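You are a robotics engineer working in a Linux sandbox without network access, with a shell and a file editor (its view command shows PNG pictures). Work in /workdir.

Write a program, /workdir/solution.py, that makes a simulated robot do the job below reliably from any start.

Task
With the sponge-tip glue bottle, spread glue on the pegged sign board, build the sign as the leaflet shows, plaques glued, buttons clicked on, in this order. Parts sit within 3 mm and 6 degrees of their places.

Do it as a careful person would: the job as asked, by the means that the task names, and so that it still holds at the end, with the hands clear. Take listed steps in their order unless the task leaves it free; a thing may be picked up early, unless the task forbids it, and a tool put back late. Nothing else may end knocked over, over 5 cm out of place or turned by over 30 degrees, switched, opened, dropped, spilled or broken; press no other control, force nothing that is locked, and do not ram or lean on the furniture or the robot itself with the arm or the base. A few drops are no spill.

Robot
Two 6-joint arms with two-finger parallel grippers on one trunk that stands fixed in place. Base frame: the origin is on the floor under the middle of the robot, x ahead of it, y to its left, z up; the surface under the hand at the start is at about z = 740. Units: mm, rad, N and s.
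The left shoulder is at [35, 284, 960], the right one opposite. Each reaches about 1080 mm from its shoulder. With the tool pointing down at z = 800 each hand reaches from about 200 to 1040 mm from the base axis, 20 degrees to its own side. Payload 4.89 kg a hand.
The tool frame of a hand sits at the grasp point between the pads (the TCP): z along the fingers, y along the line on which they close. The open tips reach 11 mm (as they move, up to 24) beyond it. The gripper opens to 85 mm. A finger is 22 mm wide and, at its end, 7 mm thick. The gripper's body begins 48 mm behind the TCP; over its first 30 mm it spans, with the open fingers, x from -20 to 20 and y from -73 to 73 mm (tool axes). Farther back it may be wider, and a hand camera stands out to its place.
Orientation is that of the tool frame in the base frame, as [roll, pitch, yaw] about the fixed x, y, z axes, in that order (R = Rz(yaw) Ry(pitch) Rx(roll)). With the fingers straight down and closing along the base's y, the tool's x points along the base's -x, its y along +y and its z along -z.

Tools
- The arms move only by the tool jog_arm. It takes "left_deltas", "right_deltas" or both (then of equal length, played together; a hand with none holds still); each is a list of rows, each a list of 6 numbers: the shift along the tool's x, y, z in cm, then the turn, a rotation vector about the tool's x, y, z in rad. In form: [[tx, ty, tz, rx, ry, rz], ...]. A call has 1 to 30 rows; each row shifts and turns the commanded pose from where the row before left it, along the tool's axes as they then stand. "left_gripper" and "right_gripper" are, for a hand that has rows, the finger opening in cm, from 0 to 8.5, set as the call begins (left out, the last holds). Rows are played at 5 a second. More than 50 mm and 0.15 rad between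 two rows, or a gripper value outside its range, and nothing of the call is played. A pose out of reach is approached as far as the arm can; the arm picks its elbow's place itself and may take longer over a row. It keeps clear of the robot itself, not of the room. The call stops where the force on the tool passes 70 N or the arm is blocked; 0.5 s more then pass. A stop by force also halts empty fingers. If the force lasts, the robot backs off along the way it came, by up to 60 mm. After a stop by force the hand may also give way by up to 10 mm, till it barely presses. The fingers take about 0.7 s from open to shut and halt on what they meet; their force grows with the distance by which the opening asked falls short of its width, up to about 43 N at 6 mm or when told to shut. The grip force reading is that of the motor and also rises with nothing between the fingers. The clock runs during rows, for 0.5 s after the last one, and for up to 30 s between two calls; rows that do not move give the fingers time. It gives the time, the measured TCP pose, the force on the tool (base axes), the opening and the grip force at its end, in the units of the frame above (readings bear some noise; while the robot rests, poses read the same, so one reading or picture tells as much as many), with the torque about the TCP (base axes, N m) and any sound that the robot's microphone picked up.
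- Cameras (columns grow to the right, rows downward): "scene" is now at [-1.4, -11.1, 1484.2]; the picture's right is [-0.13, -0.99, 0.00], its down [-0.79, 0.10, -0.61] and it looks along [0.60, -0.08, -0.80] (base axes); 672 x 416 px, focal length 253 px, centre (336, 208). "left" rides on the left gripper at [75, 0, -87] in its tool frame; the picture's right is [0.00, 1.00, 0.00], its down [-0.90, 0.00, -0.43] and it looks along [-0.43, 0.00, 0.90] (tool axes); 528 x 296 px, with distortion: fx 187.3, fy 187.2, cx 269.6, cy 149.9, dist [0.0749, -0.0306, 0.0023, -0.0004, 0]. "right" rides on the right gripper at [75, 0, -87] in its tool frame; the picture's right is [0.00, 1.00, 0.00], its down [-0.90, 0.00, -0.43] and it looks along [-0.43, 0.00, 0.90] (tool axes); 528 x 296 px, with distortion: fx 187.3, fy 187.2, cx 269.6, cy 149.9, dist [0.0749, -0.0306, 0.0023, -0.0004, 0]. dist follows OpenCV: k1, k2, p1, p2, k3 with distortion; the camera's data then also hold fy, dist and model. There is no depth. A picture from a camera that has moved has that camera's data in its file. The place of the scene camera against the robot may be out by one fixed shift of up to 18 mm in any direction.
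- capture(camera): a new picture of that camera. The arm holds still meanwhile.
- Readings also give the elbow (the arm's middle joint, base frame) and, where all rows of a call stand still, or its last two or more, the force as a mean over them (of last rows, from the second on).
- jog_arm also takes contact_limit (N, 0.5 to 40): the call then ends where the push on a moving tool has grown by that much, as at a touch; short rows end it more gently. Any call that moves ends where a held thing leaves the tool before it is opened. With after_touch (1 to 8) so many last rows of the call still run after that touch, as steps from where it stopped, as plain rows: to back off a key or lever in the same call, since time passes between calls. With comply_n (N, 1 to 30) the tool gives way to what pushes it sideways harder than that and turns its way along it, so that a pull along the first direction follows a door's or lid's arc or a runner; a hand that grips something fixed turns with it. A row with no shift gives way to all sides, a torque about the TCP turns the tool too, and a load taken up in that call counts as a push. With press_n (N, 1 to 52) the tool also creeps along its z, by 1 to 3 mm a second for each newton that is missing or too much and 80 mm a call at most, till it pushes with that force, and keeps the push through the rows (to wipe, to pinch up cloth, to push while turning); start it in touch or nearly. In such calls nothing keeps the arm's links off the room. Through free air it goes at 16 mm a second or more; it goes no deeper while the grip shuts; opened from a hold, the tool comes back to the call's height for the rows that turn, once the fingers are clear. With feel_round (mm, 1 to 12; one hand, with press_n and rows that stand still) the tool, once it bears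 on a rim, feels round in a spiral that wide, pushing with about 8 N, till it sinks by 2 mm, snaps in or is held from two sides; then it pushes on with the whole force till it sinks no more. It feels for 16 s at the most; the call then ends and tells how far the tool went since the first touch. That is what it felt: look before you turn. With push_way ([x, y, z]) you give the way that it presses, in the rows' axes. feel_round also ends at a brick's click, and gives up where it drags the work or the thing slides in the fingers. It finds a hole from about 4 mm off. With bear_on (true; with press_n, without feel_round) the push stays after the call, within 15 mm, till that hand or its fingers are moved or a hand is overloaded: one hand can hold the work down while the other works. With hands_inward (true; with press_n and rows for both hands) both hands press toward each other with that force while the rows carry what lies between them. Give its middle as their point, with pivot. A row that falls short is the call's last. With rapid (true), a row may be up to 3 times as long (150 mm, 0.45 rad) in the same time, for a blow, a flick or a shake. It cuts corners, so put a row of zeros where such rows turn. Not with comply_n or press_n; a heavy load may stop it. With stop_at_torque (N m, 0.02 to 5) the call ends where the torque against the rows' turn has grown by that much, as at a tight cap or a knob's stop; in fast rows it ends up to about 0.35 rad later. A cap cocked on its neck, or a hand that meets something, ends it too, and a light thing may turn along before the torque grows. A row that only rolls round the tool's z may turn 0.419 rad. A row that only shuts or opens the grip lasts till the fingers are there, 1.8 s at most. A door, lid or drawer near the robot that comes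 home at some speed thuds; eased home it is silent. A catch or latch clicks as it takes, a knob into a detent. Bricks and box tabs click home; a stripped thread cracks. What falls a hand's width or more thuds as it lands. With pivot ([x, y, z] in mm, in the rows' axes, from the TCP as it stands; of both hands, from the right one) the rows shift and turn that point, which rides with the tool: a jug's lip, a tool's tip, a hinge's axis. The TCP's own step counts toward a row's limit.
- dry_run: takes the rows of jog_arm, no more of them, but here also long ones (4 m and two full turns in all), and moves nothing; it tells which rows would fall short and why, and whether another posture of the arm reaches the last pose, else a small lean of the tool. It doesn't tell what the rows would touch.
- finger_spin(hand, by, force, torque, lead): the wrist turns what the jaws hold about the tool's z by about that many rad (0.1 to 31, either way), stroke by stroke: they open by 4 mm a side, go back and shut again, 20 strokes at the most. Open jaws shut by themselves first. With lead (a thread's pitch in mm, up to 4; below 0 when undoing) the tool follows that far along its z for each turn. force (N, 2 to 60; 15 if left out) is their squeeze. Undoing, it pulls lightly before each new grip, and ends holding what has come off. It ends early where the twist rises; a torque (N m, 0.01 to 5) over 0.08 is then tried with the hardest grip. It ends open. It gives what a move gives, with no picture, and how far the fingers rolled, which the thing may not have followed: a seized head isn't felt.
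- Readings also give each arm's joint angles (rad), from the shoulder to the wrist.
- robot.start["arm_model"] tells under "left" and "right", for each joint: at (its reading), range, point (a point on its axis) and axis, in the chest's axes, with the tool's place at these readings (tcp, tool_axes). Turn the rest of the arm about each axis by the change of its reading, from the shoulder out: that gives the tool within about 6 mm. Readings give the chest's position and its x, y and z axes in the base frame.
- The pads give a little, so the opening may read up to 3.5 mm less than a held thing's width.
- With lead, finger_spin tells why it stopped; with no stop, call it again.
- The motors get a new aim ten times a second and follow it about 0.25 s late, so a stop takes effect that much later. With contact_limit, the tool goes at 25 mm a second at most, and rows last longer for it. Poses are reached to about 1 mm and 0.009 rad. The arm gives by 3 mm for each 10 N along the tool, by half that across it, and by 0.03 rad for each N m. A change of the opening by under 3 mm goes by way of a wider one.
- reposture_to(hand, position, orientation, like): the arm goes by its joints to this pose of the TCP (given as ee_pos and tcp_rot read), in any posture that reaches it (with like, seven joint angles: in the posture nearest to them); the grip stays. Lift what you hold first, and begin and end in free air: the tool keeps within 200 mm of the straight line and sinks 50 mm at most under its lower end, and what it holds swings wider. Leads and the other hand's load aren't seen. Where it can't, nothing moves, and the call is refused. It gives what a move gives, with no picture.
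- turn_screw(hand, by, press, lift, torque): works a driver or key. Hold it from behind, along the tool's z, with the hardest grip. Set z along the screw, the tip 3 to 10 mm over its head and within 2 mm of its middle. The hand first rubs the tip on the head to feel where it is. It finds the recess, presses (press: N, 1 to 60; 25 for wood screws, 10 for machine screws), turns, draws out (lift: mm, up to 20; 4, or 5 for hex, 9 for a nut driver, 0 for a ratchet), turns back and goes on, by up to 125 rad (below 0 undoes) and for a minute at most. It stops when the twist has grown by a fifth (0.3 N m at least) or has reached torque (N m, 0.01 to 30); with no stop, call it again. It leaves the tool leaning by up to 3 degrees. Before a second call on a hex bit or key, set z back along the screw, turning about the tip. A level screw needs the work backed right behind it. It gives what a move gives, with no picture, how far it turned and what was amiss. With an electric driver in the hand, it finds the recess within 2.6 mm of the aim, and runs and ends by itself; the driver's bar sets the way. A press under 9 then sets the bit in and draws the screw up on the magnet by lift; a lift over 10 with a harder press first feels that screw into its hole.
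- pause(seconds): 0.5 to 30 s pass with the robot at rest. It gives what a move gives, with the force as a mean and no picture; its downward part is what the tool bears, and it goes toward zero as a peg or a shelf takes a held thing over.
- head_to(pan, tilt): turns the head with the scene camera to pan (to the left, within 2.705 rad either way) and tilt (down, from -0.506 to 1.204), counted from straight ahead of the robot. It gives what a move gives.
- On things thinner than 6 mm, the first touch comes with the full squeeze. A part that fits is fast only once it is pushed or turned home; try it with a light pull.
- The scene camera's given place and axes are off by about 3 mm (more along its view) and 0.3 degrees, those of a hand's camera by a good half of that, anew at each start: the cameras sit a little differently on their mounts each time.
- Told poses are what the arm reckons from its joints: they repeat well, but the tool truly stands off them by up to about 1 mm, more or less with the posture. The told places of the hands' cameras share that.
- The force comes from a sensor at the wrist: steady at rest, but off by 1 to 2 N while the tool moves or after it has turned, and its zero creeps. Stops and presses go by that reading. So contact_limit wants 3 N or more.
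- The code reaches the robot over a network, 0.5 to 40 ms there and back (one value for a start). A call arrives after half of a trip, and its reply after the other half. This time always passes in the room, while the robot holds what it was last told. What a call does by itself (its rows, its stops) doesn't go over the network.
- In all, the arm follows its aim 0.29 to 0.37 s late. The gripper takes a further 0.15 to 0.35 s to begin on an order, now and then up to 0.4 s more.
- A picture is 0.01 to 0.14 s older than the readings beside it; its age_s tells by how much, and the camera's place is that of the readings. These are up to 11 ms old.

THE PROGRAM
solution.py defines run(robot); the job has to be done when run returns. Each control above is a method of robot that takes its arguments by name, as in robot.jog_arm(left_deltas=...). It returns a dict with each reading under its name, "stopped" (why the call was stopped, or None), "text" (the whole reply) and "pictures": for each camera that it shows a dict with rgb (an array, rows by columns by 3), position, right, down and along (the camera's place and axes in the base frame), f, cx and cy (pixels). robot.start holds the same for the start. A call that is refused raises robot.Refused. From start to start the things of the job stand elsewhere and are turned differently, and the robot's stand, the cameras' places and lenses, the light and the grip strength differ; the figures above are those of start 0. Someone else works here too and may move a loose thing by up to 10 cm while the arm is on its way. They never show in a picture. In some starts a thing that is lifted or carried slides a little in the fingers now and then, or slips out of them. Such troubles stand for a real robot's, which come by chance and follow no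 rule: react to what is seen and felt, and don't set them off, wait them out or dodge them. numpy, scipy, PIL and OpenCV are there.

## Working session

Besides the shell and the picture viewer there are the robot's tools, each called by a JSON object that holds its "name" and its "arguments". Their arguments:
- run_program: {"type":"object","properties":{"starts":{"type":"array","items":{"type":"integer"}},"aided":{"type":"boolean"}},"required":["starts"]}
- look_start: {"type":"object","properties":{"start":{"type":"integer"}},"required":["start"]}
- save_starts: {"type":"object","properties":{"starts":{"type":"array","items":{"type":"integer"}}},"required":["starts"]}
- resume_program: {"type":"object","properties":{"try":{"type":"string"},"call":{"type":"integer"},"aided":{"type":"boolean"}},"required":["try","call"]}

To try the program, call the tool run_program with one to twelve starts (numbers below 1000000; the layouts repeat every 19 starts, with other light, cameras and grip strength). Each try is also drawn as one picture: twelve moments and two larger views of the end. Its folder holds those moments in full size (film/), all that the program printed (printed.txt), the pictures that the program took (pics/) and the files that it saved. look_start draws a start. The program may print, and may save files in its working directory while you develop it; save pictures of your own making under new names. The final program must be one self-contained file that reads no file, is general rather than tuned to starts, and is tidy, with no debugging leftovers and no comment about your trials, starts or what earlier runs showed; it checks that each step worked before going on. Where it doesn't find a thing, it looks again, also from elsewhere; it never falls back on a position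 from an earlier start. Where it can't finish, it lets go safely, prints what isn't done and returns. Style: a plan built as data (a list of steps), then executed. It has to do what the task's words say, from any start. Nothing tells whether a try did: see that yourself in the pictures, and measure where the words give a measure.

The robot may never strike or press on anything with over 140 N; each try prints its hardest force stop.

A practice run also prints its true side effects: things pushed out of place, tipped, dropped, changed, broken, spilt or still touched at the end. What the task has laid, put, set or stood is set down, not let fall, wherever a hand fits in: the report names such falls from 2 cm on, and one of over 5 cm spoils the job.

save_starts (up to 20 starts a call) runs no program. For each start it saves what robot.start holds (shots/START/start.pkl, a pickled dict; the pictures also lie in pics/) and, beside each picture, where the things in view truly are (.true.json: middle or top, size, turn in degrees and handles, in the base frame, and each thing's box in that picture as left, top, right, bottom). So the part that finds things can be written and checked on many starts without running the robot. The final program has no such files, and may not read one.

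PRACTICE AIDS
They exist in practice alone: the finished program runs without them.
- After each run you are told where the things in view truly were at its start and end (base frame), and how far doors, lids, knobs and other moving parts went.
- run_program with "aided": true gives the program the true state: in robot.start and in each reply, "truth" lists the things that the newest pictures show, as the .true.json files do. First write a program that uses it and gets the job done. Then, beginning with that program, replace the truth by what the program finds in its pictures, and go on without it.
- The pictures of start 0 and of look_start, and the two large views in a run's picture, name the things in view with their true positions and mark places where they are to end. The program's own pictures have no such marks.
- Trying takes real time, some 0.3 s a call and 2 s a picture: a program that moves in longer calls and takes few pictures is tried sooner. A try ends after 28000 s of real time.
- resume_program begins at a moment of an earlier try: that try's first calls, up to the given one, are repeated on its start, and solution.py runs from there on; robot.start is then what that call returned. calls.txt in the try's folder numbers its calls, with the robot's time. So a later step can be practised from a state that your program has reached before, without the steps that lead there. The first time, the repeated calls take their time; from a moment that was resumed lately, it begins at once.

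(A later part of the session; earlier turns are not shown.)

```bash
cd /workdir && cat src/70_table.py src/80_hands.py
```

```text
# ---------------------------------------------------------------------------------------------
# What is on the table, and moving about above it
# ---------------------------------------------------------------------------------------------

def camera_over(x, y, z, yaw=0.0):
    """The tool pose that has the hand camera at a place, looking nearly straight down."""
    return shift(x, y, z) @ turn(z=yaw) @ turn(y=0.35) @ FINGERS_DOWN @ shift(*-CAMERA_IN_TOOL)


class Workplace:
    """Knows where things are, and moves one arm at a time clear of them."""

    def __init__(self, robot):
        self.left, self.right = self.arms = Arm(robot, "left"), Arm(robot, "right")
        self.board = None               # the board's pose
        self.sign = BOARD.shape         # the board with what is on it
        self.mounted = []               # Things, posed on the board
        self.loose, self.leaflet = [], None
        self.middle = None              # of the area that the kit lies in
        self.mats = np.zeros((0, 3))
        self.surveys = 0

    def on_board(self):
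        return [Thing(part.kind, self.board @ part.pose) for part in self.mounted]

    def obstacles(self, without=None):
        if self.board is None or self.leaflet is None:
            return np.zeros((0, 3))
        things = [Thing(BOARD, self.board), self.leaflet] + self.on_board() + self.loose
        return np.vstack([thing.cloud() for thing in things if thing is not without])

    def is_over_board(self, thing):
        return (np.abs(apply(inv(self.board), thing.cloud()))[:, :2] < BOARD.half[:2] - 2).all(1).any()

    def tall_things(self, without=None):
        return [(thing.kind.shape, thing.pose) for thing in self.loose
                if thing.kind in (BOTTLE, CUP) and thing is not without]

    # Moving

    def safe_heights(self, arm, poses, opening, margin, floor=15):
        """For each pose, the least height of the tool at which it clears everything."""
        def cells(points):
            return tuple(np.clip((points[..., :2] + (0, 900)) // 4, 0, 449).astype(int).T)
        heights, points = np.full((450, 450), TABLE_Z + floor, np.float32), self.obstacles()
        np.maximum.at(heights, cells(points), points[:, 2])
        heights = cv2.dilate(heights, cv2.getStructuringElement(cv2.MORPH_ELLIPSE, (9, 9)))
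        body = np.vstack([gripper_cloud(opening), gripper_cloud(arm.opening)]
                         + ([arm.held.cloud()] if arm.held else []))
        clouds = [np.vstack([apply(pose, body), *(arm.links(pose)[0][:, None] + CORNERS * (32, 32, 50))])
                  for pose in poses]
        return np.array([pose[2, 3] + (heights[cells(cloud)] - cloud[:, 2]).max() + margin
                         for pose, cloud in zip(poses, clouds)])

    def raised(self, arm, pose, opening=WIDE_OPEN):
        return at_height(pose, max(pose[2, 3], *self.safe_heights(arm, [pose], opening, 13)))

    def route(self, arm, goal, opening):
        """A way up, across and down to the goal. A load goes low, round tall things if it can."""
        step, turn_step, margin = (45, 0.25, 7) if arm.held else (66, 0.33, 13)
        line = [arm.pose] + arm.line(arm.pose, goal, step / 3, turn_step / 3)
        aside = np.cross(unit(place_of(goal) - place_of(arm.pose)), UP)
        shares = np.linspace(0, 1, len(line))
        slope = 0.7 * np.maximum(np.abs(shares - shares[:, None]) * len(line) * step / 3 - step, 0)
        floor = 15 if arm.held or gap(arm.pose, goal) < 30 else 100
        routes = []
        for detour in (0, 60, -60, 130, -130, 200, -200):
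            poses = [shift(*(detour * np.sin(PI * share) * aside)) @ pose
                     for share, pose in zip(shares, line)]
            if detour and (abs(detour) > gap(arm.pose, goal) or not self.covers(poses[len(line) // 2])):
                continue
            heights = (self.safe_heights(arm, poses, opening, margin, floor) - slope).max(1)
            poses = [at_height(pose, max(pose[2, 3], z)) for pose, z in zip(poses, heights)]
            if min(map(arm.ease, poses)) >= min(arm.ease(arm.pose), 0) - 8:
                routes.append(((heights.max() if arm.held else 0) + 0.1 * abs(detour), poses))
        if not routes:
            raise Setback("no way there for the arm")
        poses = min(routes, key=lambda route: route[0])[1]
        across = poses[:1]
        for pose in poses[1:]:
            change = offset(across[-1], pose)
            if max(norm(change[:3]) / step, norm(change[3:]) / turn_step) > 0.75 or pose is poses[-1]:
                across.append(pose)
        up = arm.line(arm.pose, poses[0]) + poses[:1] if poses[0][2, 3] > arm.pose[2, 3] + 2 else []
        down = poses[-1:] + arm.line(poses[-1], goal) if poses[-1][2, 3] > goal[2, 3] + 2 else []
        return up + across[1:] + down + [goal]

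    def covers(self, pose):
        """Whether a pose is over the area that the kit lies in."""
        return self.middle is None or (np.abs(pose[:2, 3] - self.middle) < (175, 520)).all()

    def travel(self, arm, goal, opening=None):
        """Takes a tool to a pose, once the other arm is out of the way."""
        if goal is not arm.parking:
            self.park(self.left if arm is self.right else self.right)
        poses = self.route(arm, goal, arm.opening if opening is None else opening)
        arm.follow(poses, opening=opening, rapid=True)

    def park(self, arm):
        if norm(place_of(arm.pose) - place_of(arm.parking)) > 25:
            self.travel(arm, arm.parking)

    def look_from(self, arm, poses):
        views = []
        for pose in (self.raised(arm, pose) for pose in poses):
            outward = unit((place_of(pose) - arm.base) * (1, 1, 0))
            nearby = [shift(*(by * outward)) @ pose for by in (0, 40, -40, 80, -80, 120, -120)]
            for pose in [pose for pose in nearby if arm.ease(pose) > 10][:1]:
                self.travel(arm, self.raised(arm, pose), WIDE_OPEN)
                views.append(arm.look())
        return views

    # Looking

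    def seek(self, kind, places, low, high):
        """Looks from above all that may stand on the table, until the thing is found."""
        views = []
        for x, y, yaw in places:
            views += self.look_from(self.right, [camera_over(x, y, TABLE_Z + 400, yaw)])
            found = discover(Chart(views, low, high), kind, 1, [], TABLE_Z) if len(views) > 1 else []
            if found and found[0].score > 0.45:
                return found[0]
        raise Setback(f"the {kind.name} isn't in sight")

    def find_board_and_leaflet(self):
        """The sign's top is the end of the board that points away from the robot."""
        places = [(450, -80, 0), (650, 0, 0), (800, 100, 1.5), (500, 150, 1.5), (500, -200, -1.5)]
        pose = self.seek(BOARD, places, (200, -350), (950, 350)).pose
        x, y = self.middle = pose[:2, 3]
        self.left.wall = y + HALF_TABLE
        self.board = (shift(x, y, TABLE_Z + BOARD_HEIGHT)
                      @ turn(z=wrap(yaw_of(pose) + PI / 2, PI) - PI / 2))
        places = [(x + 220, y + 130, 1.4), (x + 220, y - 170, 1.4), (x + 150, y, 0), (x + 150, y, -1.4)]
        self.leaflet = self.seek(LEAFLET, places, (x + 150, y - 400), (x + 420, y + 400))

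    def calibrate(self, arm):
        """Calibrates a hand's camera on the board's pegs, and returns the views."""
        views = self.look_from(arm, [
            self.board @ shift(y=y, z=125) @ turn(z=yaw) @ turn(y=pitch) @ FINGERS_DOWN
            for y, yaw, pitch in ((90, 0, 0.4), (-110, 0, -0.2), (-20, PI / 2, 0.2),
                                  (-110, PI, 0.4), (90, PI, -0.2))])
        rough = identify(views, BOARD, self.board, lean=0.002)
        arm.mount, pose = calibrate(views, BOARD.shape, rough.pose)
        if len(views) < 4 or identify(views, BOARD, pose, lean=0.002).score < 0.5:
            raise Setback("the board isn't where it was seen")
        self.board = shift(*place_of(pose)) @ turn(z=yaw_of(pose))
        return views

    def side_views(self, arm, offsets):
        """Views of one side of the kit's area; each survey takes them from other places."""
        dx, dy, yaw = ((0, 0, 0), (45, 70, 0.5), (-35, -60, -0.5))[self.surveys % 3]
        return self.look_from(arm, [
            camera_over(*(self.middle + (x + dx, arm.side * (y + dy))), TABLE_Z + 260, yaw)
            for x, y in offsets])

    def survey(self, calibrating=False):
        """Finds all the loose things anew."""
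        views = []
        for arm in sorted(self.arms, key=lambda arm: arm.pose[2, 3]):
            views += self.calibrate(arm) if calibrating else self.side_views(arm, [(arm.side * 100, 0)])
            views += self.side_views(arm, [(-130, 240), (-60, 430), (90, 230), (200, 400)])
        self.surveys += 1
        chart = Chart(views, self.middle - (260, 600), self.middle + (340, 600))
        if not calibrating:
            self.find_sign(chart)
        self.mats = chart.area("mat", TABLE_Z + MAT_THICKNESS)
        earlier, self.loose = self.loose, []
        chart.blank(self.on_board())
        for kind in LOOSE_KINDS:
            wanted = kind.count - sum(part.kind is kind for part in self.mounted)
            for ground in (TABLE_Z + 4, self.board[2, 3] + 18):
                found = discover(chart, kind, wanted, self.loose + self.on_board(), ground,
                                 [thing.pose for thing in earlier if thing.kind is kind])
                self.loose, wanted = self.loose + found, wanted - len(found)
                chart.blank(found if kind is not BOTTLE else [])

    def fit_sign(self, views, pose, reaches=(4, 3, 2, 1.5, 1.2)):
        found = fit(views, self.sign, pose, (3, 3, 0.3, 0.001, 0.001, 0.02), reaches[:-2],
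                    behind=self.tall_things())
        return fit(views, self.sign, pose, (3, 3, 0.3, 0.001, 0.001, 0.02), reaches[-2:],
                   behind=self.tall_things(), start=found.pose)

    def find_sign(self, chart):
        """Finds the board again, by its pegs or by the parts on it."""
        def best_of(poses):
            return max((self.fit_sign(showing(chart.views, BOARD, pose), pose) for pose in poses),
                       key=lambda found: found.belief)
        guesses = [self.board, *chart.seeds(BOARD, TABLE_Z, 3)]
        for kind in {part.kind for part in self.mounted} - {SNOWFLAKE, BUTTON}:
            guesses += [seed @ inv(part.pose) for seed in chart.seeds(kind, TABLE_Z + 16, kind.count)
                        for part in self.mounted if part.kind is kind for seed in (seed, seed @ turn(z=PI))]
        guesses += [pose @ turn(z=PI) for pose in guesses[1:4]]
        found = best_of(at_height(pose, self.board[2, 3]) for pose in guesses
                        if abs(wrap(yaw_of(pose) - yaw_of(self.board))) < PI / 2)
        if found.score < 0.35:
            raise Setback("the board isn't in sight")
        self.move_board(found.pose)

    def move_board(self, pose):
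        self.board = shift(*pose[:2, 3], self.board[2, 3]) @ turn(z=yaw_of(pose))


# ---------------------------------------------------------------------------------------------
# Picking things up and setting them down
# ---------------------------------------------------------------------------------------------

@dataclass
class Grasp:
    merit: float
    arm: Arm
    thing: Thing
    hold: np.ndarray    # the tool's pose in the thing's frame
    width: float


class Handling(Workplace):

    def around(self, pose, without=None):
        """The obstacles near a pose, the mats included."""
        points = np.vstack([self.obstacles(without), self.mats])
        return points[norm(points[:, :2] - pose[:2, 3], axis=1) < 220]

    @staticmethod
    def merit(arm, tool, width, points):
        """How good a pose is for closing or opening the fingers: by room round them and by reach."""
        ease = min(arm.ease(tool), arm.ease(shift(z=60) @ tool))
        lowest = min(apply(tool @ pose, CORNERS * half)[:, 2].min() for pose, half in gripper_boxes(width))
        if ease < 3 or lowest < TABLE_Z - 1 or arm.links(tool)[0][:, 2].min() < TABLE_Z + 105:
            return -np.inf
        room = min(clearance(tool, width, points) - 1, clearance(tool, width + 6, points))
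        return (min(room, 2.5) + min(room, 10) / 10 + min(ease, 60) / 40
                - abs(arm.roll(tool)) / 10 - norm(place_of(tool) - arm.base) / 1000
                - 2 * abs(tool[2, 1]) - 0.5 * abs(tool[2, 0]))

    def best_turn(self, arm, kind, pose, hold, width, points):
        """The best of the holds that are alike for a kind of thing at a pose, with its merit."""
        return max(((self.merit(arm, pose @ spin @ hold, width, points), spin)
                    for spin in kind.turns()), key=lambda option: option[0])

    def choose(self, things, arms, holds):
        """The best grasp; holds(arm, thing) lists (hold, width, merit for what is to follow)."""
        grasps = []
        for arm, thing in itertools.product(arms, things):
            points = self.around(thing.pose, thing)
            for hold, width, later in holds(arm, thing):
                merit, spin = self.best_turn(arm, thing.kind, thing.pose, hold, width, points)
                grasps.append(Grasp(merit + later, arm, thing, spin @ hold, width))
        best = max(grasps, key=lambda grasp: grasp.merit, default=None)
        if best is None or best.merit == -np.inf:
            raise Setback(f"no hand can get at the {things[0].kind.name}")
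        return best

    def all_of(self, kind):
        things = [thing for thing in self.loose if thing.kind is kind]
        if not things:
            raise Setback(f"no {kind.name} is in sight")
        return things

    def laid_flat(self, kind, pose):
        """The nearest pose in which a thing rests flat on the table, a mat or the board."""
        levels = self.board[2, 3] - np.array([0, BOARD_HEIGHT - MAT_THICKNESS, BOARD_HEIGHT])
        z = min(levels + kind.half[2], key=lambda level: abs(level - pose[2, 3]))
        return shift(*pose[:2, 3], z) @ turn(z=yaw_of(pose))

    def refit(self, thing, views):
        """Updates a thing's pose from close views; tells whether the last one shows it there."""
        kind, behind = thing.kind, self.tall_things(thing)
        found = identify(views, kind, thing.pose, behind, lean=0.1)
        flat = self.laid_flat(kind, found.pose)
        if tilt_of(found.pose) < 0.07 and abs(flat[2, 3] - found.pose[2, 3]) < 3.1:
            flat = fit(views, kind.shape, flat, (3, 3, 0.1, 1e-3, 1e-3, 0.03), (3, 2, 1.5, 1.2), None, behind)
            found.pose = flat.pose if flat.score > found.score - 0.08 else found.pose
        elsewhere = identify(views[-1:], kind, found.pose, behind, alone=True)
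        there = confirm(views[-1], kind, found.pose, behind)
        if there.belief < 0.3 or there.score < elsewhere.score - 0.25:
            return False
        thing.pose = found.pose
        return True

    def find_again(self, arm, thing):
        """Seeks a thing round the place from which it has gone."""
        x, y = thing.pose[:2, 3]
        others = [other for other in self.loose if other is not thing] + self.on_board()
        views = self.look_from(arm, [camera_over(x + dx, y + dy, TABLE_Z + 270)
                                     for dx, dy in ((-30, 40), (80, -40))])
        chart = Chart(views, (x - 250, y - 250), (x + 250, y + 250))
        chart.blank(others)
        found = discover(chart, thing.kind, 1, others) if views else []
        if not found or found[0].score < 0.4:
            raise Setback(f"the {thing.kind.name} has gone")
        thing.pose = found[0].pose

    def inspect(self, arm, thing, tool):
        """Looks at a thing from above a tool pose; returns the views if it is there."""
        along = apply(inv(tool), thing.cloud())[:, 0]
        camera = along.mean() + (105 if thing.kind is BOTTLE else max(20, np.ptp(along) / 2 - 25))
        views = self.look_from(arm, [shift(z=95) @ tool @ shift(camera - CAMERA_IN_TOOL[0], aside)
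                                     for aside in (55, -55)])
        if views and self.refit(thing, views):
            return views
        self.find_again(arm, thing)
        return []

    def take(self, things, holds):
        """Picks up one of the things, and returns the arm that holds it."""
        for _ in range(4):
            grasp = self.choose(things, self.arms, holds)
            arm, thing = grasp.arm, grasp.thing
            views = self.inspect(arm, thing, thing.pose @ grasp.hold)
            if not views:
                continue
            grasp = self.choose([thing], [arm], holds)
            tool, points = thing.pose @ grasp.hold, self.around(thing.pose, thing)
            opening = grasp.width + np.clip(clearance(tool, grasp.width, points), 5, 14)
            self.travel(arm, self.raised(arm, tool, opening), opening)
            if not self.refit(thing, views + [arm.look()]):
                self.find_again(arm, thing)
                continue
            aim = min((thing.pose @ spin @ grasp.hold for spin in thing.kind.turns()),
                      key=lambda pose: norm(offset(tool, pose)[3:]))
            if gap(aim, tool) < 6 and norm(offset(tool, aim)[3:]) < 0.3:
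                self.close_on(arm, thing, aim, grasp.width)
                return arm
        raise Setback(f"the {things[0].kind.name} doesn't stay where it was seen")

    def close_on(self, arm, thing, tool, width):
        arm.settle(at_height(tool, arm.pose[2, 3] - 4), [(0, 0, 20)], 0.7)
        if arm.touch_down(arm.pose[2, 3] - tool[2, 3], 6, step=4):
            if arm.pose[2, 3] > tool[2, 3] + 2.5:
                raise Setback(f"the fingers met something beside the {thing.kind.name}")
            arm.rise(1.0)
        arm.grip(0)
        if not width - 4.5 < arm.opening < width + 2.5:
            arm.grip(width + 12)
            raise Setback(f"the fingers missed the {thing.kind.name}")
        # The pads have centred the thing between them, and left it as it lay otherwise.
        held = inv(tool) @ thing.pose
        held[[0, 2], 3] = place_of(inv(arm.pose) @ thing.pose)[[0, 2]]
        arm.held, arm.taken_from = Thing(thing.kind, held), thing.pose
        self.loose.remove(thing)
        arm.rise(10)

    def look_at_load(self, arm):
        """Finds how the load sits in the fingers. Returns the view, with the load masked."""
        view, kind, pose = arm.look(), arm.held.kind, arm.pose @ arm.held.pose
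        spread = (1.5, 1.5, 0.25, 0.003, 0.003, 0.05 if kind.folds else 0.003)
        found = fit([view], kind.shape, pose, spread, (3, 2, 1.5, 1.2))
        slid = identify([view], kind, pose, lean=0.15, alone=True)
        found = slid if slid.score > found.score + 0.08 else found
        if found.score < 0.35:
            raise Setback(f"the {kind.name} has shifted in the fingers")
        arm.held.pose = inv(arm.pose) @ found.pose
        view.cover(apply(found.pose, kind.cloud))
        return view

    def free_spots(self, near, radius):
        """Empty places (x, y, z) on the table and the mats, the level and near ones first."""
        steps = np.array(list(itertools.product(range(-135, 151, 15), range(-480, 481, 15))))
        spots = self.middle + steps
        spots = spots[cKDTree(self.obstacles()[:, :2]).query(spots)[0] > radius + 35]
        on_mat = cKDTree(self.mats[:, :2]).query_ball_point(spots, radius + 15, return_length=True)
        on_mat = on_mat * 16 / (PI * (radius + 15) ** 2)
        order = np.argsort(norm(spots - near[:2, 3], axis=1) + 500 * ((on_mat > 0) & (on_mat < 0.93)))
        return np.c_[spots, TABLE_Z + MAT_THICKNESS * (on_mat > 0.4)][order]

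    def set_down(self, arm, tool, leeway=6.0):
        """Lowers the load at a tool pose till it rests, lets go and returns it."""
        self.travel(arm, shift(z=leeway + 6) @ tool)
        arm.touch_down(2 * leeway + 8, 3.5, step=2)
        return self.let_go(arm, 5)

    def let_go(self, arm, wider):
        self.loose.append(Thing(arm.held.kind, arm.pose @ arm.held.pose))
        arm.held = None
        arm.grip(arm.opening + wider)
        arm.rise(35)
        return self.loose[-1]

    def put_aside(self, arm):
        """Sets the load down where it was taken from, or else at a free place."""
        kind, pose = arm.held.kind, arm.taken_from
        if tilt_of(pose) > 0.3 or pose[2, 3] - kind.half[2] > TABLE_Z + 12:
            for spot in self.free_spots(arm.pose, min(norm(kind.half[:2]), 70))[:1]:
                pose = shift(*spot + kind.half * UP) @ turn(z=yaw_of(pose))
        self.set_down(arm, self.tool_for(arm, pose))

    def tool_for(self, arm, pose):
        """The best tool pose that has the load at a pose, or at one just like it."""
        hold = inv(arm.held.pose)
        merit, spin = self.best_turn(arm, arm.held.kind, pose, hold, arm.opening, self.around(pose))
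        if merit == -np.inf:
            raise Setback(f"the hand can't take the {arm.held.kind.name} there as it holds it")
        return pose @ spin @ hold
```

```bash
cd /workdir && cat src/90_job.py; cat dev/hooks.py dev/hooks2.py
```

```text
# ---------------------------------------------------------------------------------------------
# The job
# ---------------------------------------------------------------------------------------------

STROKE_ASIDE, STROKE_END = 21.0, 47.0   # the glue runs on both sides of a row of pegs
HOVER = 14.0                            # from a part to the pegs' tips, for the last look


class Job(Handling):

    def __init__(self, robot):
        super().__init__(robot)
        self.strokes = [row + side * STROKE_ASIDE for row in ROWS for side in (1, -1)]
        self.bottle_home = None

    def get_bearings(self):
        self.leaflet = None
        self.find_board_and_leaflet()
        self.survey(calibrating=True)

    def follow_board(self, view):
        """The board is loose, so each close view of it is used to keep track of it."""
        found = self.fit_sign([view], self.board)
        if found.score < 0.4:
            raise Setback("the board has moved")
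        self.move_board(found.pose)

    # Glue

    def bottle_holds(self, arm, bottle):
        for pitch in (0, 0.45, -0.45, 0.8, -0.8):
            hold = shift(z=11) @ turn(y=pitch) @ FINGERS_DOWN @ shift(z=-14)
            yield hold, 33, self.gluing_hold(arm, hold)[0] - 3 * abs(pitch)

    def gluing_hold(self, arm, hold):
        """Turns a hold so that the bottle can only swing along a stroke, not toward the pegs."""
        hold = turn(z=np.arctan2(hold[0, 1], hold[1, 1])) @ hold
        ends = [self.bottle_at(x, y) for x in (STROKE_END, -STROKE_END) for y in (115, -115)]
        points = self.around(self.board, *[thing for thing in self.loose if thing.kind is BOTTLE])
        return max(((min(self.merit(arm, end @ option, 33, points) for end in ends), option)
                    for option in (hold, turn(z=PI) @ hold)), key=lambda option: option[0])

    def bottle_at(self, x, y, z=0.0):
        return self.board @ shift(x, y, z + BOTTLE.half[2])

    def spread_glue(self):
        if not self.strokes:
            return
        arm = self.take(self.all_of(BOTTLE), self.bottle_holds)
        if self.bottle_home is None:
            self.bottle_home = arm.taken_from
        while self.strokes:
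            if not any(self.stroke(arm, self.strokes[0], force) > 0.8 for force in (6, 7.5, 9)):
                raise Setback("the sponge leaves too little glue")
            self.strokes.pop(0)

    def put_bottle_back(self):
        for _ in range(3):
            arm = next((arm for arm in self.arms if arm.held), None)
            if arm:
                self.stand_bottle(arm)
            grasp = self.choose(self.all_of(BOTTLE), [arm] if arm else self.arms, self.bottle_holds)
            if self.inspect(grasp.arm, grasp.thing, grasp.thing.pose @ grasp.hold):
                if is_upright(grasp.thing.pose) and not self.is_over_board(grasp.thing):
                    return
                self.take([grasp.thing], self.bottle_holds)
        raise Setback("the bottle doesn't stay standing")

    def stroke(self, arm, y, force):
        """Draws the sponge along the board, away from the camera; returns the share that got glue."""
        hold = self.gluing_hold(arm, inv(arm.held.pose))[1]
        x = STROKE_END * np.sign(hold[0, 0])
        self.travel(arm, self.bottle_at(x, y, 32) @ hold)
        self.follow_board(self.look_at_load(arm))
        hold = turn(z=wrap(np.arctan2(*inv(arm.held.pose)[:2, 1]) - np.arctan2(*hold[:2, 1]))) @ inv(arm.held.pose)
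        arm.settle(self.bottle_at(x, y, 24) @ hold, [place_of(arm.held.pose)], 0.7)
        arm.go(shift(z=-10) @ arm.pose)
        start = self.bottle_at(x, y) @ hold
        if not arm.touch_down(22, 3, step=3) or abs(arm.pose[2, 3] - start[2, 3]) > 7:
            raise Setback("the sponge didn't meet the board")
        end = shift(*(-2 * x * self.board[:3, 0])) @ arm.pose
        arm.press(force, [arm.pose] + arm.line(arm.pose, end, 5))
        arm.rise(32)
        view = arm.look()
        view.cover(apply(arm.pose, arm.held.cloud()))
        return self.glue_share(view, y)

    def glue_share(self, view, y):
        """How much of a stroke's line looks yellower than the bare board beside it."""
        lines = [[(x, y + aside, 0.5) for x in range(-40, 41, 4)] for aside in (-9, 9, -1.5, 1.5)]
        pixels = view.project(apply(self.board, lines))
        colours = sample(view.image, pixels) + 0.04
        yellowness = np.log(colours[..., :2].mean(2) / colours[..., 2])
        in_view = sample(view.clear, pixels).min(0) > 0.99
        wet = yellowness[2:].max(0) > np.median(yellowness[:2]) + 0.03
        return (wet & in_view).sum() / max(in_view.sum(), 8)

    def stand_bottle(self, arm):
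        """Puts the bottle back where it stood, or into its stand if it was found tipped over."""
        stands = [thing.pose for thing in self.loose if thing.kind is CUP]
        if tilt_of(self.bottle_home) < 0.2:
            place = place_of(self.bottle_home)
        elif stands:
            place = place_of(stands[0]) + (BOTTLE.half - CUP.half) * UP
        else:
            place = self.free_spots(arm.pose, 30)[0] + BOTTLE.half * UP
        self.travel(arm, shift(z=42) @ self.tool_for(arm, shift(*place)))
        self.look_at_load(arm)
        tool = shift(*place) @ turn(z=yaw_of(arm.pose @ arm.held.pose)) @ inv(arm.held.pose)
        arm.settle(shift(z=37) @ tool, [place_of(arm.held.pose)], 0.7)
        if not arm.touch_down(47, 4, step=3) or arm.pose[2, 3] > tool[2, 3] + 10:
            raise Setback("the bottle didn't come to stand")
        self.let_go(arm, 25)

    # Parts

    def part_holds(self, kind, place):
        """The ways to hold a part, by how well they let it be put in its place."""
        pose = self.board @ place
        points = self.around(pose)
        options = {arm: [] for arm in self.arms}
        for arm, (rank, (x, y, angle, width)), depth, flip in itertools.product(
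                self.arms, enumerate(kind.grips), kind.depths, (0, PI)):
            hold = (shift(x, y, kind.half[2] - depth + tip_reach(width))
                    @ turn(z=angle + flip) @ FINGERS_DOWN)
            merit = self.best_turn(arm, kind, pose, hold, width, points)[0]
            unseen_end = kind is LONG_RAIL and hold[1, 0] * y <= 0
            options[arm].append((hold, width, merit - 0.4 * rank - 0.8 * unseen_end
                                 - 0.8 * (depth != kind.depths[0])))
        return lambda arm, part: options[arm] if is_upright(part.pose) else self.tipping_holds(part)

    def fetch(self, kind, place):
        """Picks up a part right side up, turning one over first if need be; returns the arm."""
        for _ in range(6):
            arm = self.take(self.all_of(kind), self.part_holds(kind, place))
            if is_upright(arm.taken_from):
                return arm
            self.tip_over(arm)
        raise Setback(f"the {kind.name} doesn't come to stand")

    @staticmethod
    def tipping_holds(part):
        """Holds from above, at the pads' corner, with the camera where the part's top leans."""
        lie = turn(y=tilt_of(part.pose))
        cloud = apply(lie, part.kind.cloud)
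        for angle, merit in ((PI, -tilt_of(lie)), (PI / 2, -5), (-PI / 2, -5)):
            width = np.ptp(apply(turn(z=-angle), cloud)[:, 1])
            for lift in (2.5, 5):
                yield (inv(lie) @ turn(z=angle) @ shift(-5, 0, cloud[:, 2].min() + lift + tip_reach(width))
                       @ FINGERS_DOWN, width, merit - lift / 3)

    def tip_over(self, arm):
        """Sets the load down turned so far toward upright that it tips on to its next side."""
        lean = turn(y=min(tilt_of(arm.taken_from), 1.08)) @ FINGERS_DOWN
        lean = shift(*-place_of(lean @ arm.held.pose)[:2], -apply(lean, arm.held.cloud())[:, 2].min()) @ lean
        options = []
        for spot in self.free_spots(shift(*self.middle + (0, 270 * arm.side)), 25)[:60:3]:
            points = self.around(shift(*spot))
            tools = [shift(*spot) @ turn(z=yaw) @ lean for yaw in np.arange(12) * PI / 6]
            heights = self.safe_heights(arm, tools, arm.opening, -20)
            options += [(self.merit(arm, tool, arm.opening, points), tool)
                        for tool, height in zip(tools, heights) if height < tool[2, 3]]
        merit, tool = max(options, key=lambda option: option[0], default=(-np.inf, None))
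        if merit == -np.inf:
            raise Setback(f"there is no room to turn the {arm.held.kind.name} over")
        part = self.set_down(arm, tool)
        self.find_again(arm, part)

    def seat_for(self, kind, place, pose):
        """A place on the board, turned as a part at that pose is."""
        return min((place @ spin for spin in kind.turns()),
                   key=lambda seat: norm(offset(self.board @ seat, pose)[3:]))

    def is_threaded(self, part, place):
        error = offset(self.board @ self.seat_for(part.kind, place, part.pose), part.pose)
        return norm(error[:2]) < 2.5 and norm(error[3:]) < (0.15 if part.kind.folds else 0.4)

    def mount(self, kind, place, force):
        """Puts a part on its pegs, unless it is on them, presses it home and checks how it sits."""
        part = next((part for part in self.all_of(kind) if self.is_threaded(part, place)), None)
        home = False
        if part is None:
            arm = self.fetch(kind, place)
            home = self.press_home(arm, kind, self.thread(arm, place), force)
            part = self.let_go(arm, 6)
        if not home:
            arm = self.tamp(part, place, 1.5 * force)
        self.check_seat(arm, part, place)

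    def thread(self, arm, place):
        """Lowers the load over its pegs. Returns the tool's height for when it is home."""
        kind = arm.held.kind
        seat = inv(self.board) @ self.tool_for(arm, self.board @ place) @ arm.held.pose
        tips = apply(inv(seat), [(x, y, height) for x, y, _, height in PEGS])
        tips = tips[(np.abs(tips[:, :2]) < kind.half[:2]).all(1)]
        depth = tips[:, 2].max() + kind.half[2]

        def tool_at(height):
            return shift(z=height) @ self.board @ seat @ inv(arm.held.pose)

        def is_on():
            return arm.pose[2, 3] < tool_at(depth - 3)[2, 3]

        for attempt in range(5):
            self.travel(arm, tool_at(depth + HOVER))
            self.follow_board(self.look_at_load(arm))
            arm.settle(tool_at(depth + 2.5), apply(arm.held.pose, tips - depth * UP))
            arm.clicked = False
            arm.touch_down(depth + 5, 8)
            if attempt and not is_on():
                arm.press(10, [arm.pose] * 3, feel_round=3)
            if is_on():
                return tool_at(0)[2, 3]
        raise Setback(f"the {kind.name} doesn't go on its pegs")

    @staticmethod
    def press_home(arm, kind, height, force):
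        """Tells whether the part went all the way down, or clicked if it is a button."""
        arm.press(force, [arm.pose] * 6)
        return arm.clicked if kind is BUTTON else abs(arm.pose[2, 3] - height) < 2

    def tamp(self, part, place, force):
        """Pushes a part down its pegs with the fingertips, and returns the arm that did."""
        def on_top(arm, thing):
            for x, y, angle, width in part.kind.grips:
                for flip in (0, PI):
                    yield (shift(x, y, part.kind.half[2] + tip_reach(width - 16)) @ turn(z=angle + flip)
                           @ FINGERS_DOWN, width - 16, -np.hypot(x, y) / 20)
        part.pose = self.board @ self.seat_for(part.kind, place, part.pose)
        grasp = self.choose([part], self.arms, on_top)
        arm, tool = grasp.arm, part.pose @ grasp.hold
        self.travel(arm, shift(z=38) @ tool, grasp.width)
        arm.settle(shift(z=30) @ tool, [(0, 0, 20)], 0.7)
        arm.touch_down(33, 6, step=3)
        if not self.press_home(arm, part.kind, tool[2, 3], force) and abs(arm.pose[2, 3] - tool[2, 3]) > 1.5:
            raise Setback(f"the {part.kind.name} doesn't go home")
        arm.rise(35)
        return arm

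    def check_seat(self, arm, part, place):
        view, seat = arm.look(), self.seat_for(part.kind, place, part.pose)
        self.follow_board(view)
        if confirm(view, part.kind, self.board @ seat).belief < 0.35:
            raise Setback(f"the {part.kind.name} doesn't sit right")
        self.loose.remove(part)
        self.mounted.append(Thing(part.kind, seat))
        self.sign += part.kind.shape.placed(seat)

    # Setbacks

    def free_hands(self):
        """Sets down what is held, and lifts the hands clear."""
        for arm in self.arms:
            if arm.held:
                arm.read(arm.robot.pause(seconds=1.0))
            if arm.held and arm.opening < 5:
                self.let_go(arm, 5)
            if arm.held:
                (self.stand_bottle if arm.held.kind is BOTTLE else self.put_aside)(arm)
            if arm.pose[2, 3] < TABLE_Z + 130:
                arm.rise(TABLE_Z + 140 - arm.pose[2, 3])

    def withdraw(self):
        for arm in self.arms:
            self.park(arm)


@dataclass
class Step:
    text: str
    action: object
    arguments: tuple = ()


def make_plan():
    """The job in the leaflet's order."""
    def parts(kinds, places, force):
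        return [Step(f"put on {kind.name} {i + 1} of {len(places)}", Job.mount,
                     (kind, shift(*place), force))
                for i, (kind, place) in enumerate(zip(itertools.cycle(kinds), places))]
    return [
        Step("find the board and the parts", Job.get_bearings),
        Step("spread the glue", Job.spread_glue),
        Step("put the bottle back", Job.put_bottle_back),
        *parts([PLAQUE], [(0, y, 4) for y in ROWS], 15),
        *parts([SNOWFLAKE], [(0, y, 5) for y in (47, -47)], 8),
        *parts([RED_H, GREEN_H], [(-27, y, 14) for y in ROWS], 12),
        *parts([RED_O, GREEN_O], [(27, y, 14) for y in ROWS], 12),
        *parts([SHORT_RAIL], [(0, y, 10) for y in (147, -147)], 12),
        *parts([LONG_RAIL], [(x, 0, 10) for x in (-72, 72)], 12),
        *parts([BUTTON], [(x, y, 27) for x in (-72, 72) for y in (143, -143)], 20),
        Step("take the hands away", Job.withdraw),
    ]


def execute(job, step, attempts=5):
    """Does a step, with a new look round after each setback. Returns the last one, if it fails."""
    trouble = None
    for attempt in range(attempts):
        try:
            if attempt and step.action is not Job.get_bearings:
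                job.free_hands()
                job.survey()
            return step.action(job, *step.arguments)
        except Setback as setback:
            trouble = setback
    return trouble


def run(robot):
    job, plan = Job(robot), make_plan()
    for done, step in enumerate(plan):
        trouble = execute(job, step)
        if trouble:
            print(f"Stopped: {trouble}. Not done: {'; '.join(step.text for step in plan[done:])}.")
            return
    print("The sign is built.")


# ---- development hooks ----
import pickle, time, traceback
LOG = []
_look = Arm.look
def _look2(self):
    reply = self.robot.capture(camera=self.hand)
    v = View(reply["pictures"][self.hand], self.mount, self.pose, self.opening)
    v.index = sum(e[0] == 'view' for e in LOG)
    c = dict(reply["pictures"][self.hand]); c['rgb'] = cv2.imencode('.png', np.asarray(c['rgb']))[1]
    LOG.append(('view', dict(c, hand=self.hand, mount=self.mount, tool=self.pose, w=self.opening, t=reply.get('t'), truth=reply.get('truth'))))
    return v
Arm.look = _look2
TRACE = []
def note(*a):
    with np.printoptions(precision=2, suppress=True, linewidth=200):
        TRACE.append(' '.join(f'{x:.2f}' if isinstance(x, (float, np.floating)) else str(x) for x in a))
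_read = Arm.read
def _read2(self, reply):
    self.reply = reply
    return _read(self, reply)
Arm.read = _read2
_play = Arm.play
def _play2(self, rows, opening=None, **options):
    want = self.pose
    for r in rows: want = want @ motion(np.array(r) * [10, 10, 10, 1, 1, 1])
    try:
        return _play(self, rows, opening, **options)
    finally:
        r = self.reply; options.pop('push_way', 0)
        extra = {k: v for k, v in r.items() if not k.startswith(('left_', 'right_', 'chest', 'head', 'stopped in', 'hardest', 'stops so')) and 'joints allow' not in k and k not in ('stopped', 'text', 't', 'pictures', 'truth')}
        note('   .', r['t'], self.hand[0], len(rows), options, opening, 'at', place_of(self.pose), 'err', offset(want, self.pose) * [1, 1, 1, 1e3, 1e3, 1e3], 'F', r[self.hand + '_ft_force'], 'w', self.opening, (r['stopped'] or '')[:150].replace('the force on the tool changed by as much as was asked', 'TOUCH').split('; the commanded')[0], extra or '')
Arm.play = _play2
def dump():
    pickle.dump(LOG, open('log.pkl', 'wb')); open('trace.txt', 'w').write('\n'.join(TRACE) + '\n')
K6 = np.array([1, 1, 1, 1e3, 1e3, 1e3])
MAXSET = 4
def wrapm(cls, name, after=None, before=None):
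    f = getattr(cls, name)
    def g(self, *a, **k):
        b = before(self, *a) if before else None
        r = f(self, *a, **k)
        if after: after(self, r, b, *a)
        return r
    setattr(cls, name, g)
FITS = []
_fit = fit
def fit(*a, **k):
    r = _fit(*a, **k); FITS.append(r); return r
_identify = identify
def identify(*a, **k):
    n = len(FITS); r = _identify(*a, **k); del FITS[n:]; FITS.append(Fit(r.pose, r.score, r.seen, r.colour)); return r
def state(j): return dict(board=j.board, mounted=[(t.kind.name, t.pose) for t in j.mounted], loose=[(t.kind.name, t.pose) for t in j.loose], leaflet=j.leaflet and j.leaflet.pose, middle=j.middle)
def _sv(j, r, b, *a):
    LOG.append(('survey', dict(state(j), mats=j.mats, views=(b, nviews()))))
    note('SURVEY', b, nviews(), 'board', place_of(j.board), 'leaf', place_of(j.leaflet.pose), j.leaflet.score, '; '.join(f'{t.kind.name} {t.score:.2f}' + (f' {np.rint(place_of(t.pose))} t{np.degrees(tilt_of(t.pose)):.0f}' if t.kind in (BUTTON, BOTTLE, SNOWFLAKE) or t.score < .5 else '') for t in j.loose), 'N', len(j.loose) + len(j.mounted))
def nviews(): return sum(e[0] == 'view' for e in LOG)
wrapm(Workplace, 'survey', _sv, lambda *a: nviews())
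def _rf(j, r, b, thing, views):
    LOG.append(('refit', dict(kind=thing.kind.name, before=b[0], after=thing.pose, ok=r, views=[v.index for v in views])))
    f = FITS[b[1]:]
    note(' refit', thing.kind.name, [v.index for v in views], r, np.array([x.score for x in f]), 'col', f[0].colour, 'moved', offset(b[0], thing.pose) * K6, 'z', thing.pose[2, 3], 'tilt', np.degrees(tilt_of(f[0].pose)), np.degrees(tilt_of(thing.pose)))
wrapm(Handling, 'refit', _rf, lambda j, t, v: (t.pose, len(FITS)))
wrapm(Handling, 'choose', lambda j, g, b, *a: note(' choose', g.arm.hand, place_of(g.thing.pose), 'merit', g.merit, 'hold', place_of(g.hold), 'w', g.width, 'tilt', 180 - np.degrees(tilt_of(g.thing.pose @ g.hold)), 'room', clearance(g.thing.pose @ g.hold, g.width, j.around(g.thing.pose, g.thing))))
def _ll(j, v, b, arm):
    LOG.append(('load', dict(state(j), kind=arm.held.kind.name, before=b[0], after=arm.held.pose, view=v.index)))
    note(' load', arm.held.kind.name, v.index, np.array([x.score for x in FITS[b[1]:]]), 'change', offset(b[0], arm.held.pose) * K6, 'loose', offset(b[0], inv(arm.pose) @ FITS[-1].pose) * K6)
wrapm(Handling, 'look_at_load', _ll, lambda j, arm: (arm.held.pose, len(FITS)))
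wrapm(Job, 'follow_board', lambda j, r, b, v: note(' board', v.index, FITS[-1].score, FITS[-1].seen, (offset(b, j.board) * K6)[[0, 1, 5]]), lambda j, v: j.board)
def _cs(j, r, b, arm, part, place):
    LOG.append(('seat', dict(state(j), view=nviews() - 1)))
    note(' seat', part.kind.name, np.array([f.score for f in FITS[-2:]]), 'by touch', offset(j.board @ place, part.pose)[:3])
wrapm(Job, 'check_seat', _cs, lambda *a: len(FITS))
class TooMany(Exception): pass
NSET = [0]
def _si(self, text):
    Exception.__init__(self, text); NSET[0] += 1
    note('SETBACK', text, 'view', nviews() - 1, np.array([f.score for f in FITS[-3:]]), [f.name for f in traceback.extract_stack()[-6:-1] if f.name != 'g'])
    if NSET[0] > MAXSET: raise TooMany(text)
Setback.__init__ = _si
_execute = execute
def execute(job, step, *a):
    global JOB
    JOB = job; note('STEP', step.text); LOG.append(('step', dict(state(job), text=step.text, mats=job.mats, mounts={a.hand: a.mount for a in job.arms}))); r = _execute(job, step, *a); dump(); return r
_run = run
def run(robot):
    try: _run(robot)
    except TooMany as e: print('too many setbacks', e)
    except Exception: note(traceback.format_exc()); print('crash')
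    LOG.append(('end', state(JOB))); print('setbacks', NSET[0]); dump()
wrapm(Job, 'glue_share', lambda j, r, b, v, y: note(' glue', v.index, y, r))

_settle = Arm.settle
def _settle2(self, goal, points, *a):
    n = len(TRACE); _settle(self, goal, points, *a); k = len(TRACE) - n; last = TRACE[-1]; del TRACE[n:]; TRACE.append(last + f' settle x{k}')
Arm.settle = _settle2
SEEN = []
def _truth(self, v, b):
    for t in LOG[-1][1]['truth'] or ():
        c = np.array(t['centre'])
        if not any(n == t['name'] and norm(c - p) < 4 for n, p in SEEN):
            SEEN.append((t['name'], c))
            if JOB.surveys and any(w in t['name'] for w in ('glue','pegged','gingham','drilled','rail','gold','cup','stand')) and not any(norm(c[:2] - x.pose[:2, 3]) < 4 for x in JOB.loose + JOB.on_board() + [Thing(BOARD, JOB.board)] + [Thing(a.held.kind, a.pose @ a.held.pose) for a in JOB.arms if a.held]):
                note('TRUTH surprise', v.index, t['name'], c, t['yaw'], t['tilt'])
wrapm(Arm, 'look', _truth)
```

```bash
cd /workdir && for s in 1 2; do echo == $s; head -8 runs/015_start$s/trace.txt | cut -c1-330; done; echo; for s in 4 5; do echo == $s; grep -v '^   \.' runs/015_start$s/trace.txt | cut -c1-250 | grep -B12 -m1 SETBACK; done
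```

```text
== 1
STEP find the board and the parts
   . 2.10 l 7 {'rapid': True} None at [ 480.   364.3 1290.1] err [ 0.1  -0.6   0.1   0.59 -2.    1.59] F [-0.5, -0.3, -0.1] w 85.20  
   . 4.00 r 6 {'rapid': True} 85.00 at [ 490.3  -80.2 1033. ] err [-0.32 -0.2   0.44 -1.5   1.   -1.05] F [-0.6, 0.6, 1.3] w 85.20  
   . 5.60 r 4 {'rapid': True} 85.00 at [ 656.4  -22.1 1032.3] err [-0.93  0.07 -0.26 -0.38  1.   -1.45] F [-0.7, 0.3, 1.1] w 85.20  
SETBACK out of reach view 1 [0.09 0.12 0.06] ['look_from', 'travel', 'follow', '_play2', 'play']
   . 11.00 r 6 {'rapid': True} 85.00 at [ 505.8  186.5 1032.8] err [  2.93  -4.02   0.24   7.69  -4.04 -24.19] F [2.7, 0.7, 3.7] w 85.20  {'right hand out of reach, approached as far as the arm can': 'row 5 (row 5: the arm would meet the other arm; short by 5.0 mm and 0.035 rad)'}
   . 12.90 r 6 {'rapid': True} 85.00 at [ 489.7  -80.8 1033.6] err [-0.92 -0.8   1.04 -3.39 -2.99 -4.37] F [-0.3, 1.4, 1.6] w 85.20  
   . 14.40 r 4 {'rapid': True} 85.00 at [ 657.6  -21.6 1032.1] err [ 0.27  0.57 -0.46  1.49  3.    1.04] F [-0.4, 0.9, 1.0] w 85.20  
== 2
STEP find the board and the parts
   . 2.00 l 6 {'rapid': True} None at [ 480.3  364.6 1290. ] err [ 0.3  -0.5   0.2  -1.59  2.    0.59] F [0.2, -0.1, 0.1] w 85.20  
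   . 3.90 r 6 {'rapid': True} 85.00 at [ 490.6  -80.3 1033. ] err [-0.02 -0.3   0.44 -3.37  1.    0.83] F [0.5, -0.3, -1.2] w 85.20  
   . 5.50 r 4 {'rapid': True} 85.00 at [ 656.5  -22.2 1031.8] err [-0.83 -0.03 -0.76  3.38 -0.99  2.36] F [0.2, 0.1, -1.2] w 85.20  
SETBACK out of reach view 1 [0.13 0.06 0.14] ['look_from', 'travel', 'follow', '_play2', 'play']
   . 11.20 r 6 {'rapid': True} 85.00 at [ 506.7  186.6 1033.1] err [  3.83  -3.92   0.54   3.95  -0.73 -32.27] F [3.5, 1.5, 1.6] w 85.20  {'right hand out of reach, approached as far as the arm can': 'row 5 (row 5: the arm would meet the other arm; short by 5.0 mm and 0.035 rad)'}
   . 13.20 r 6 {'rapid': True} 85.00 at [ 490.1  -80.5 1033.2] err [-0.52 -0.5   0.64 -0.38  1.   -3.45] F [0.7, 0.1, -1.5] w 85.20  
   . 14.80 r 4 {'rapid': True} 85.00 at [ 656.9  -21.6 1032.2] err [-0.43  0.57 -0.36 -3.37  2.   -1.36] F [0.5, 0.5, -1.2] w 85.20  

== 4
 board 97 0.70 0.87 [ 0.33  0.26 -0.32]
 board 98 0.67 0.93 [ 0.12 -0.21  0.27]
 seat green O [0.78 0.71] by touch [-0.21  0.11  0.06]
STEP put on red O 3 of 3
 choose left [275.88 149.45 748.76] merit 7.68 hold [ 0.    0.   19.31] w 48 tilt 7.39 room 37.55
 refit red O [99, 100] False [0.93 0.   0.   0.  ] col 0.89 moved [ 0.  0.  0.  0. -0. -0.] z 748.76 tilt 7.98 7.39
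 choose left [275.96 149.71 748.79] merit 7.77 hold [ 0.    0.   19.31] w 48 tilt 6.80 room 38.38
 refit red O [103, 104] False [0.95 0.   0.   0.  ] col 0.88 moved [ 0.  0.  0. -0.  0.  0.] z 748.79 tilt 8.58 6.80
 choose left [276.09 149.86 749.01] merit 7.76 hold [ 0.    0.   19.31] w 48 tilt 6.87 room 38.46
 refit red O [107, 108] False [0.96 0.   0.   0.  ] col 0.89 moved [ 0.  0.  0.  0.  0. -0.] z 749.01 tilt 8.31 6.87
 choose left [276.12 149.68 748.76] merit 7.69 hold [ 0.    0.   19.31] w 48 tilt 7.36 room 37.81
 refit red O [111, 112] False [0.94 0.   0.   0.  ] col 0.89 moved [ 0.  0.  0.  0. -0.  0.] z 748.76 tilt 8.28 7.36
SETBACK the red O doesn't stay where it was seen view 114 [0.1  0.15 0.18] ['execute', 'execute', 'mount', 'fetch', 'take']
== 5
 load glue bottle 32 [0.63 0.65] change [ 0.05 -0.25 -0.01  0.32  0.25  0.  ] loose [  0.62  -0.48  -1.07 -13.51  -6.51   0.1 ]
 board 32 0.83 0.76 [ 0.07  0.16 -0.46]
 glue 33 73.00 1.00
 load glue bottle 34 [0.69 0.68] change [-0.18 -0.18 -0.1   0.55  1.62 -0.01] loose [-0.01 -0.19 -0.34  1.37  2.74 -0.02]
 board 34 0.84 0.71 [0.14 0.23 0.48]
 glue 35 21.00 0.05
 load glue bottle 36 [0.7  0.71] change [ 0.17  0.2  -0.1  -0.18  1.17 -0.  ] loose [ 0.3   0.23 -0.29 -0.4   2.08 -0.01]
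 board 36 0.86 0.71 [-0.09 -0.19 -0.49]
 glue 37 21.00 0.05
 load glue bottle 38 [0.71 0.71] change [-0.05 -0.29 -0.05 -0.3   1.43 -0.01] loose [-0.03 -0.27 -0.    0.02  4.18 -0.05]
 board 38 0.86 0.71 [-0.03  0.13  0.47]
 glue 39 21.00 0.24
SETBACK the sponge leaves too little glue view 39 [0.71 0.85 0.86] ['run', 'run', 'execute', 'execute', 'spread_glue']
```

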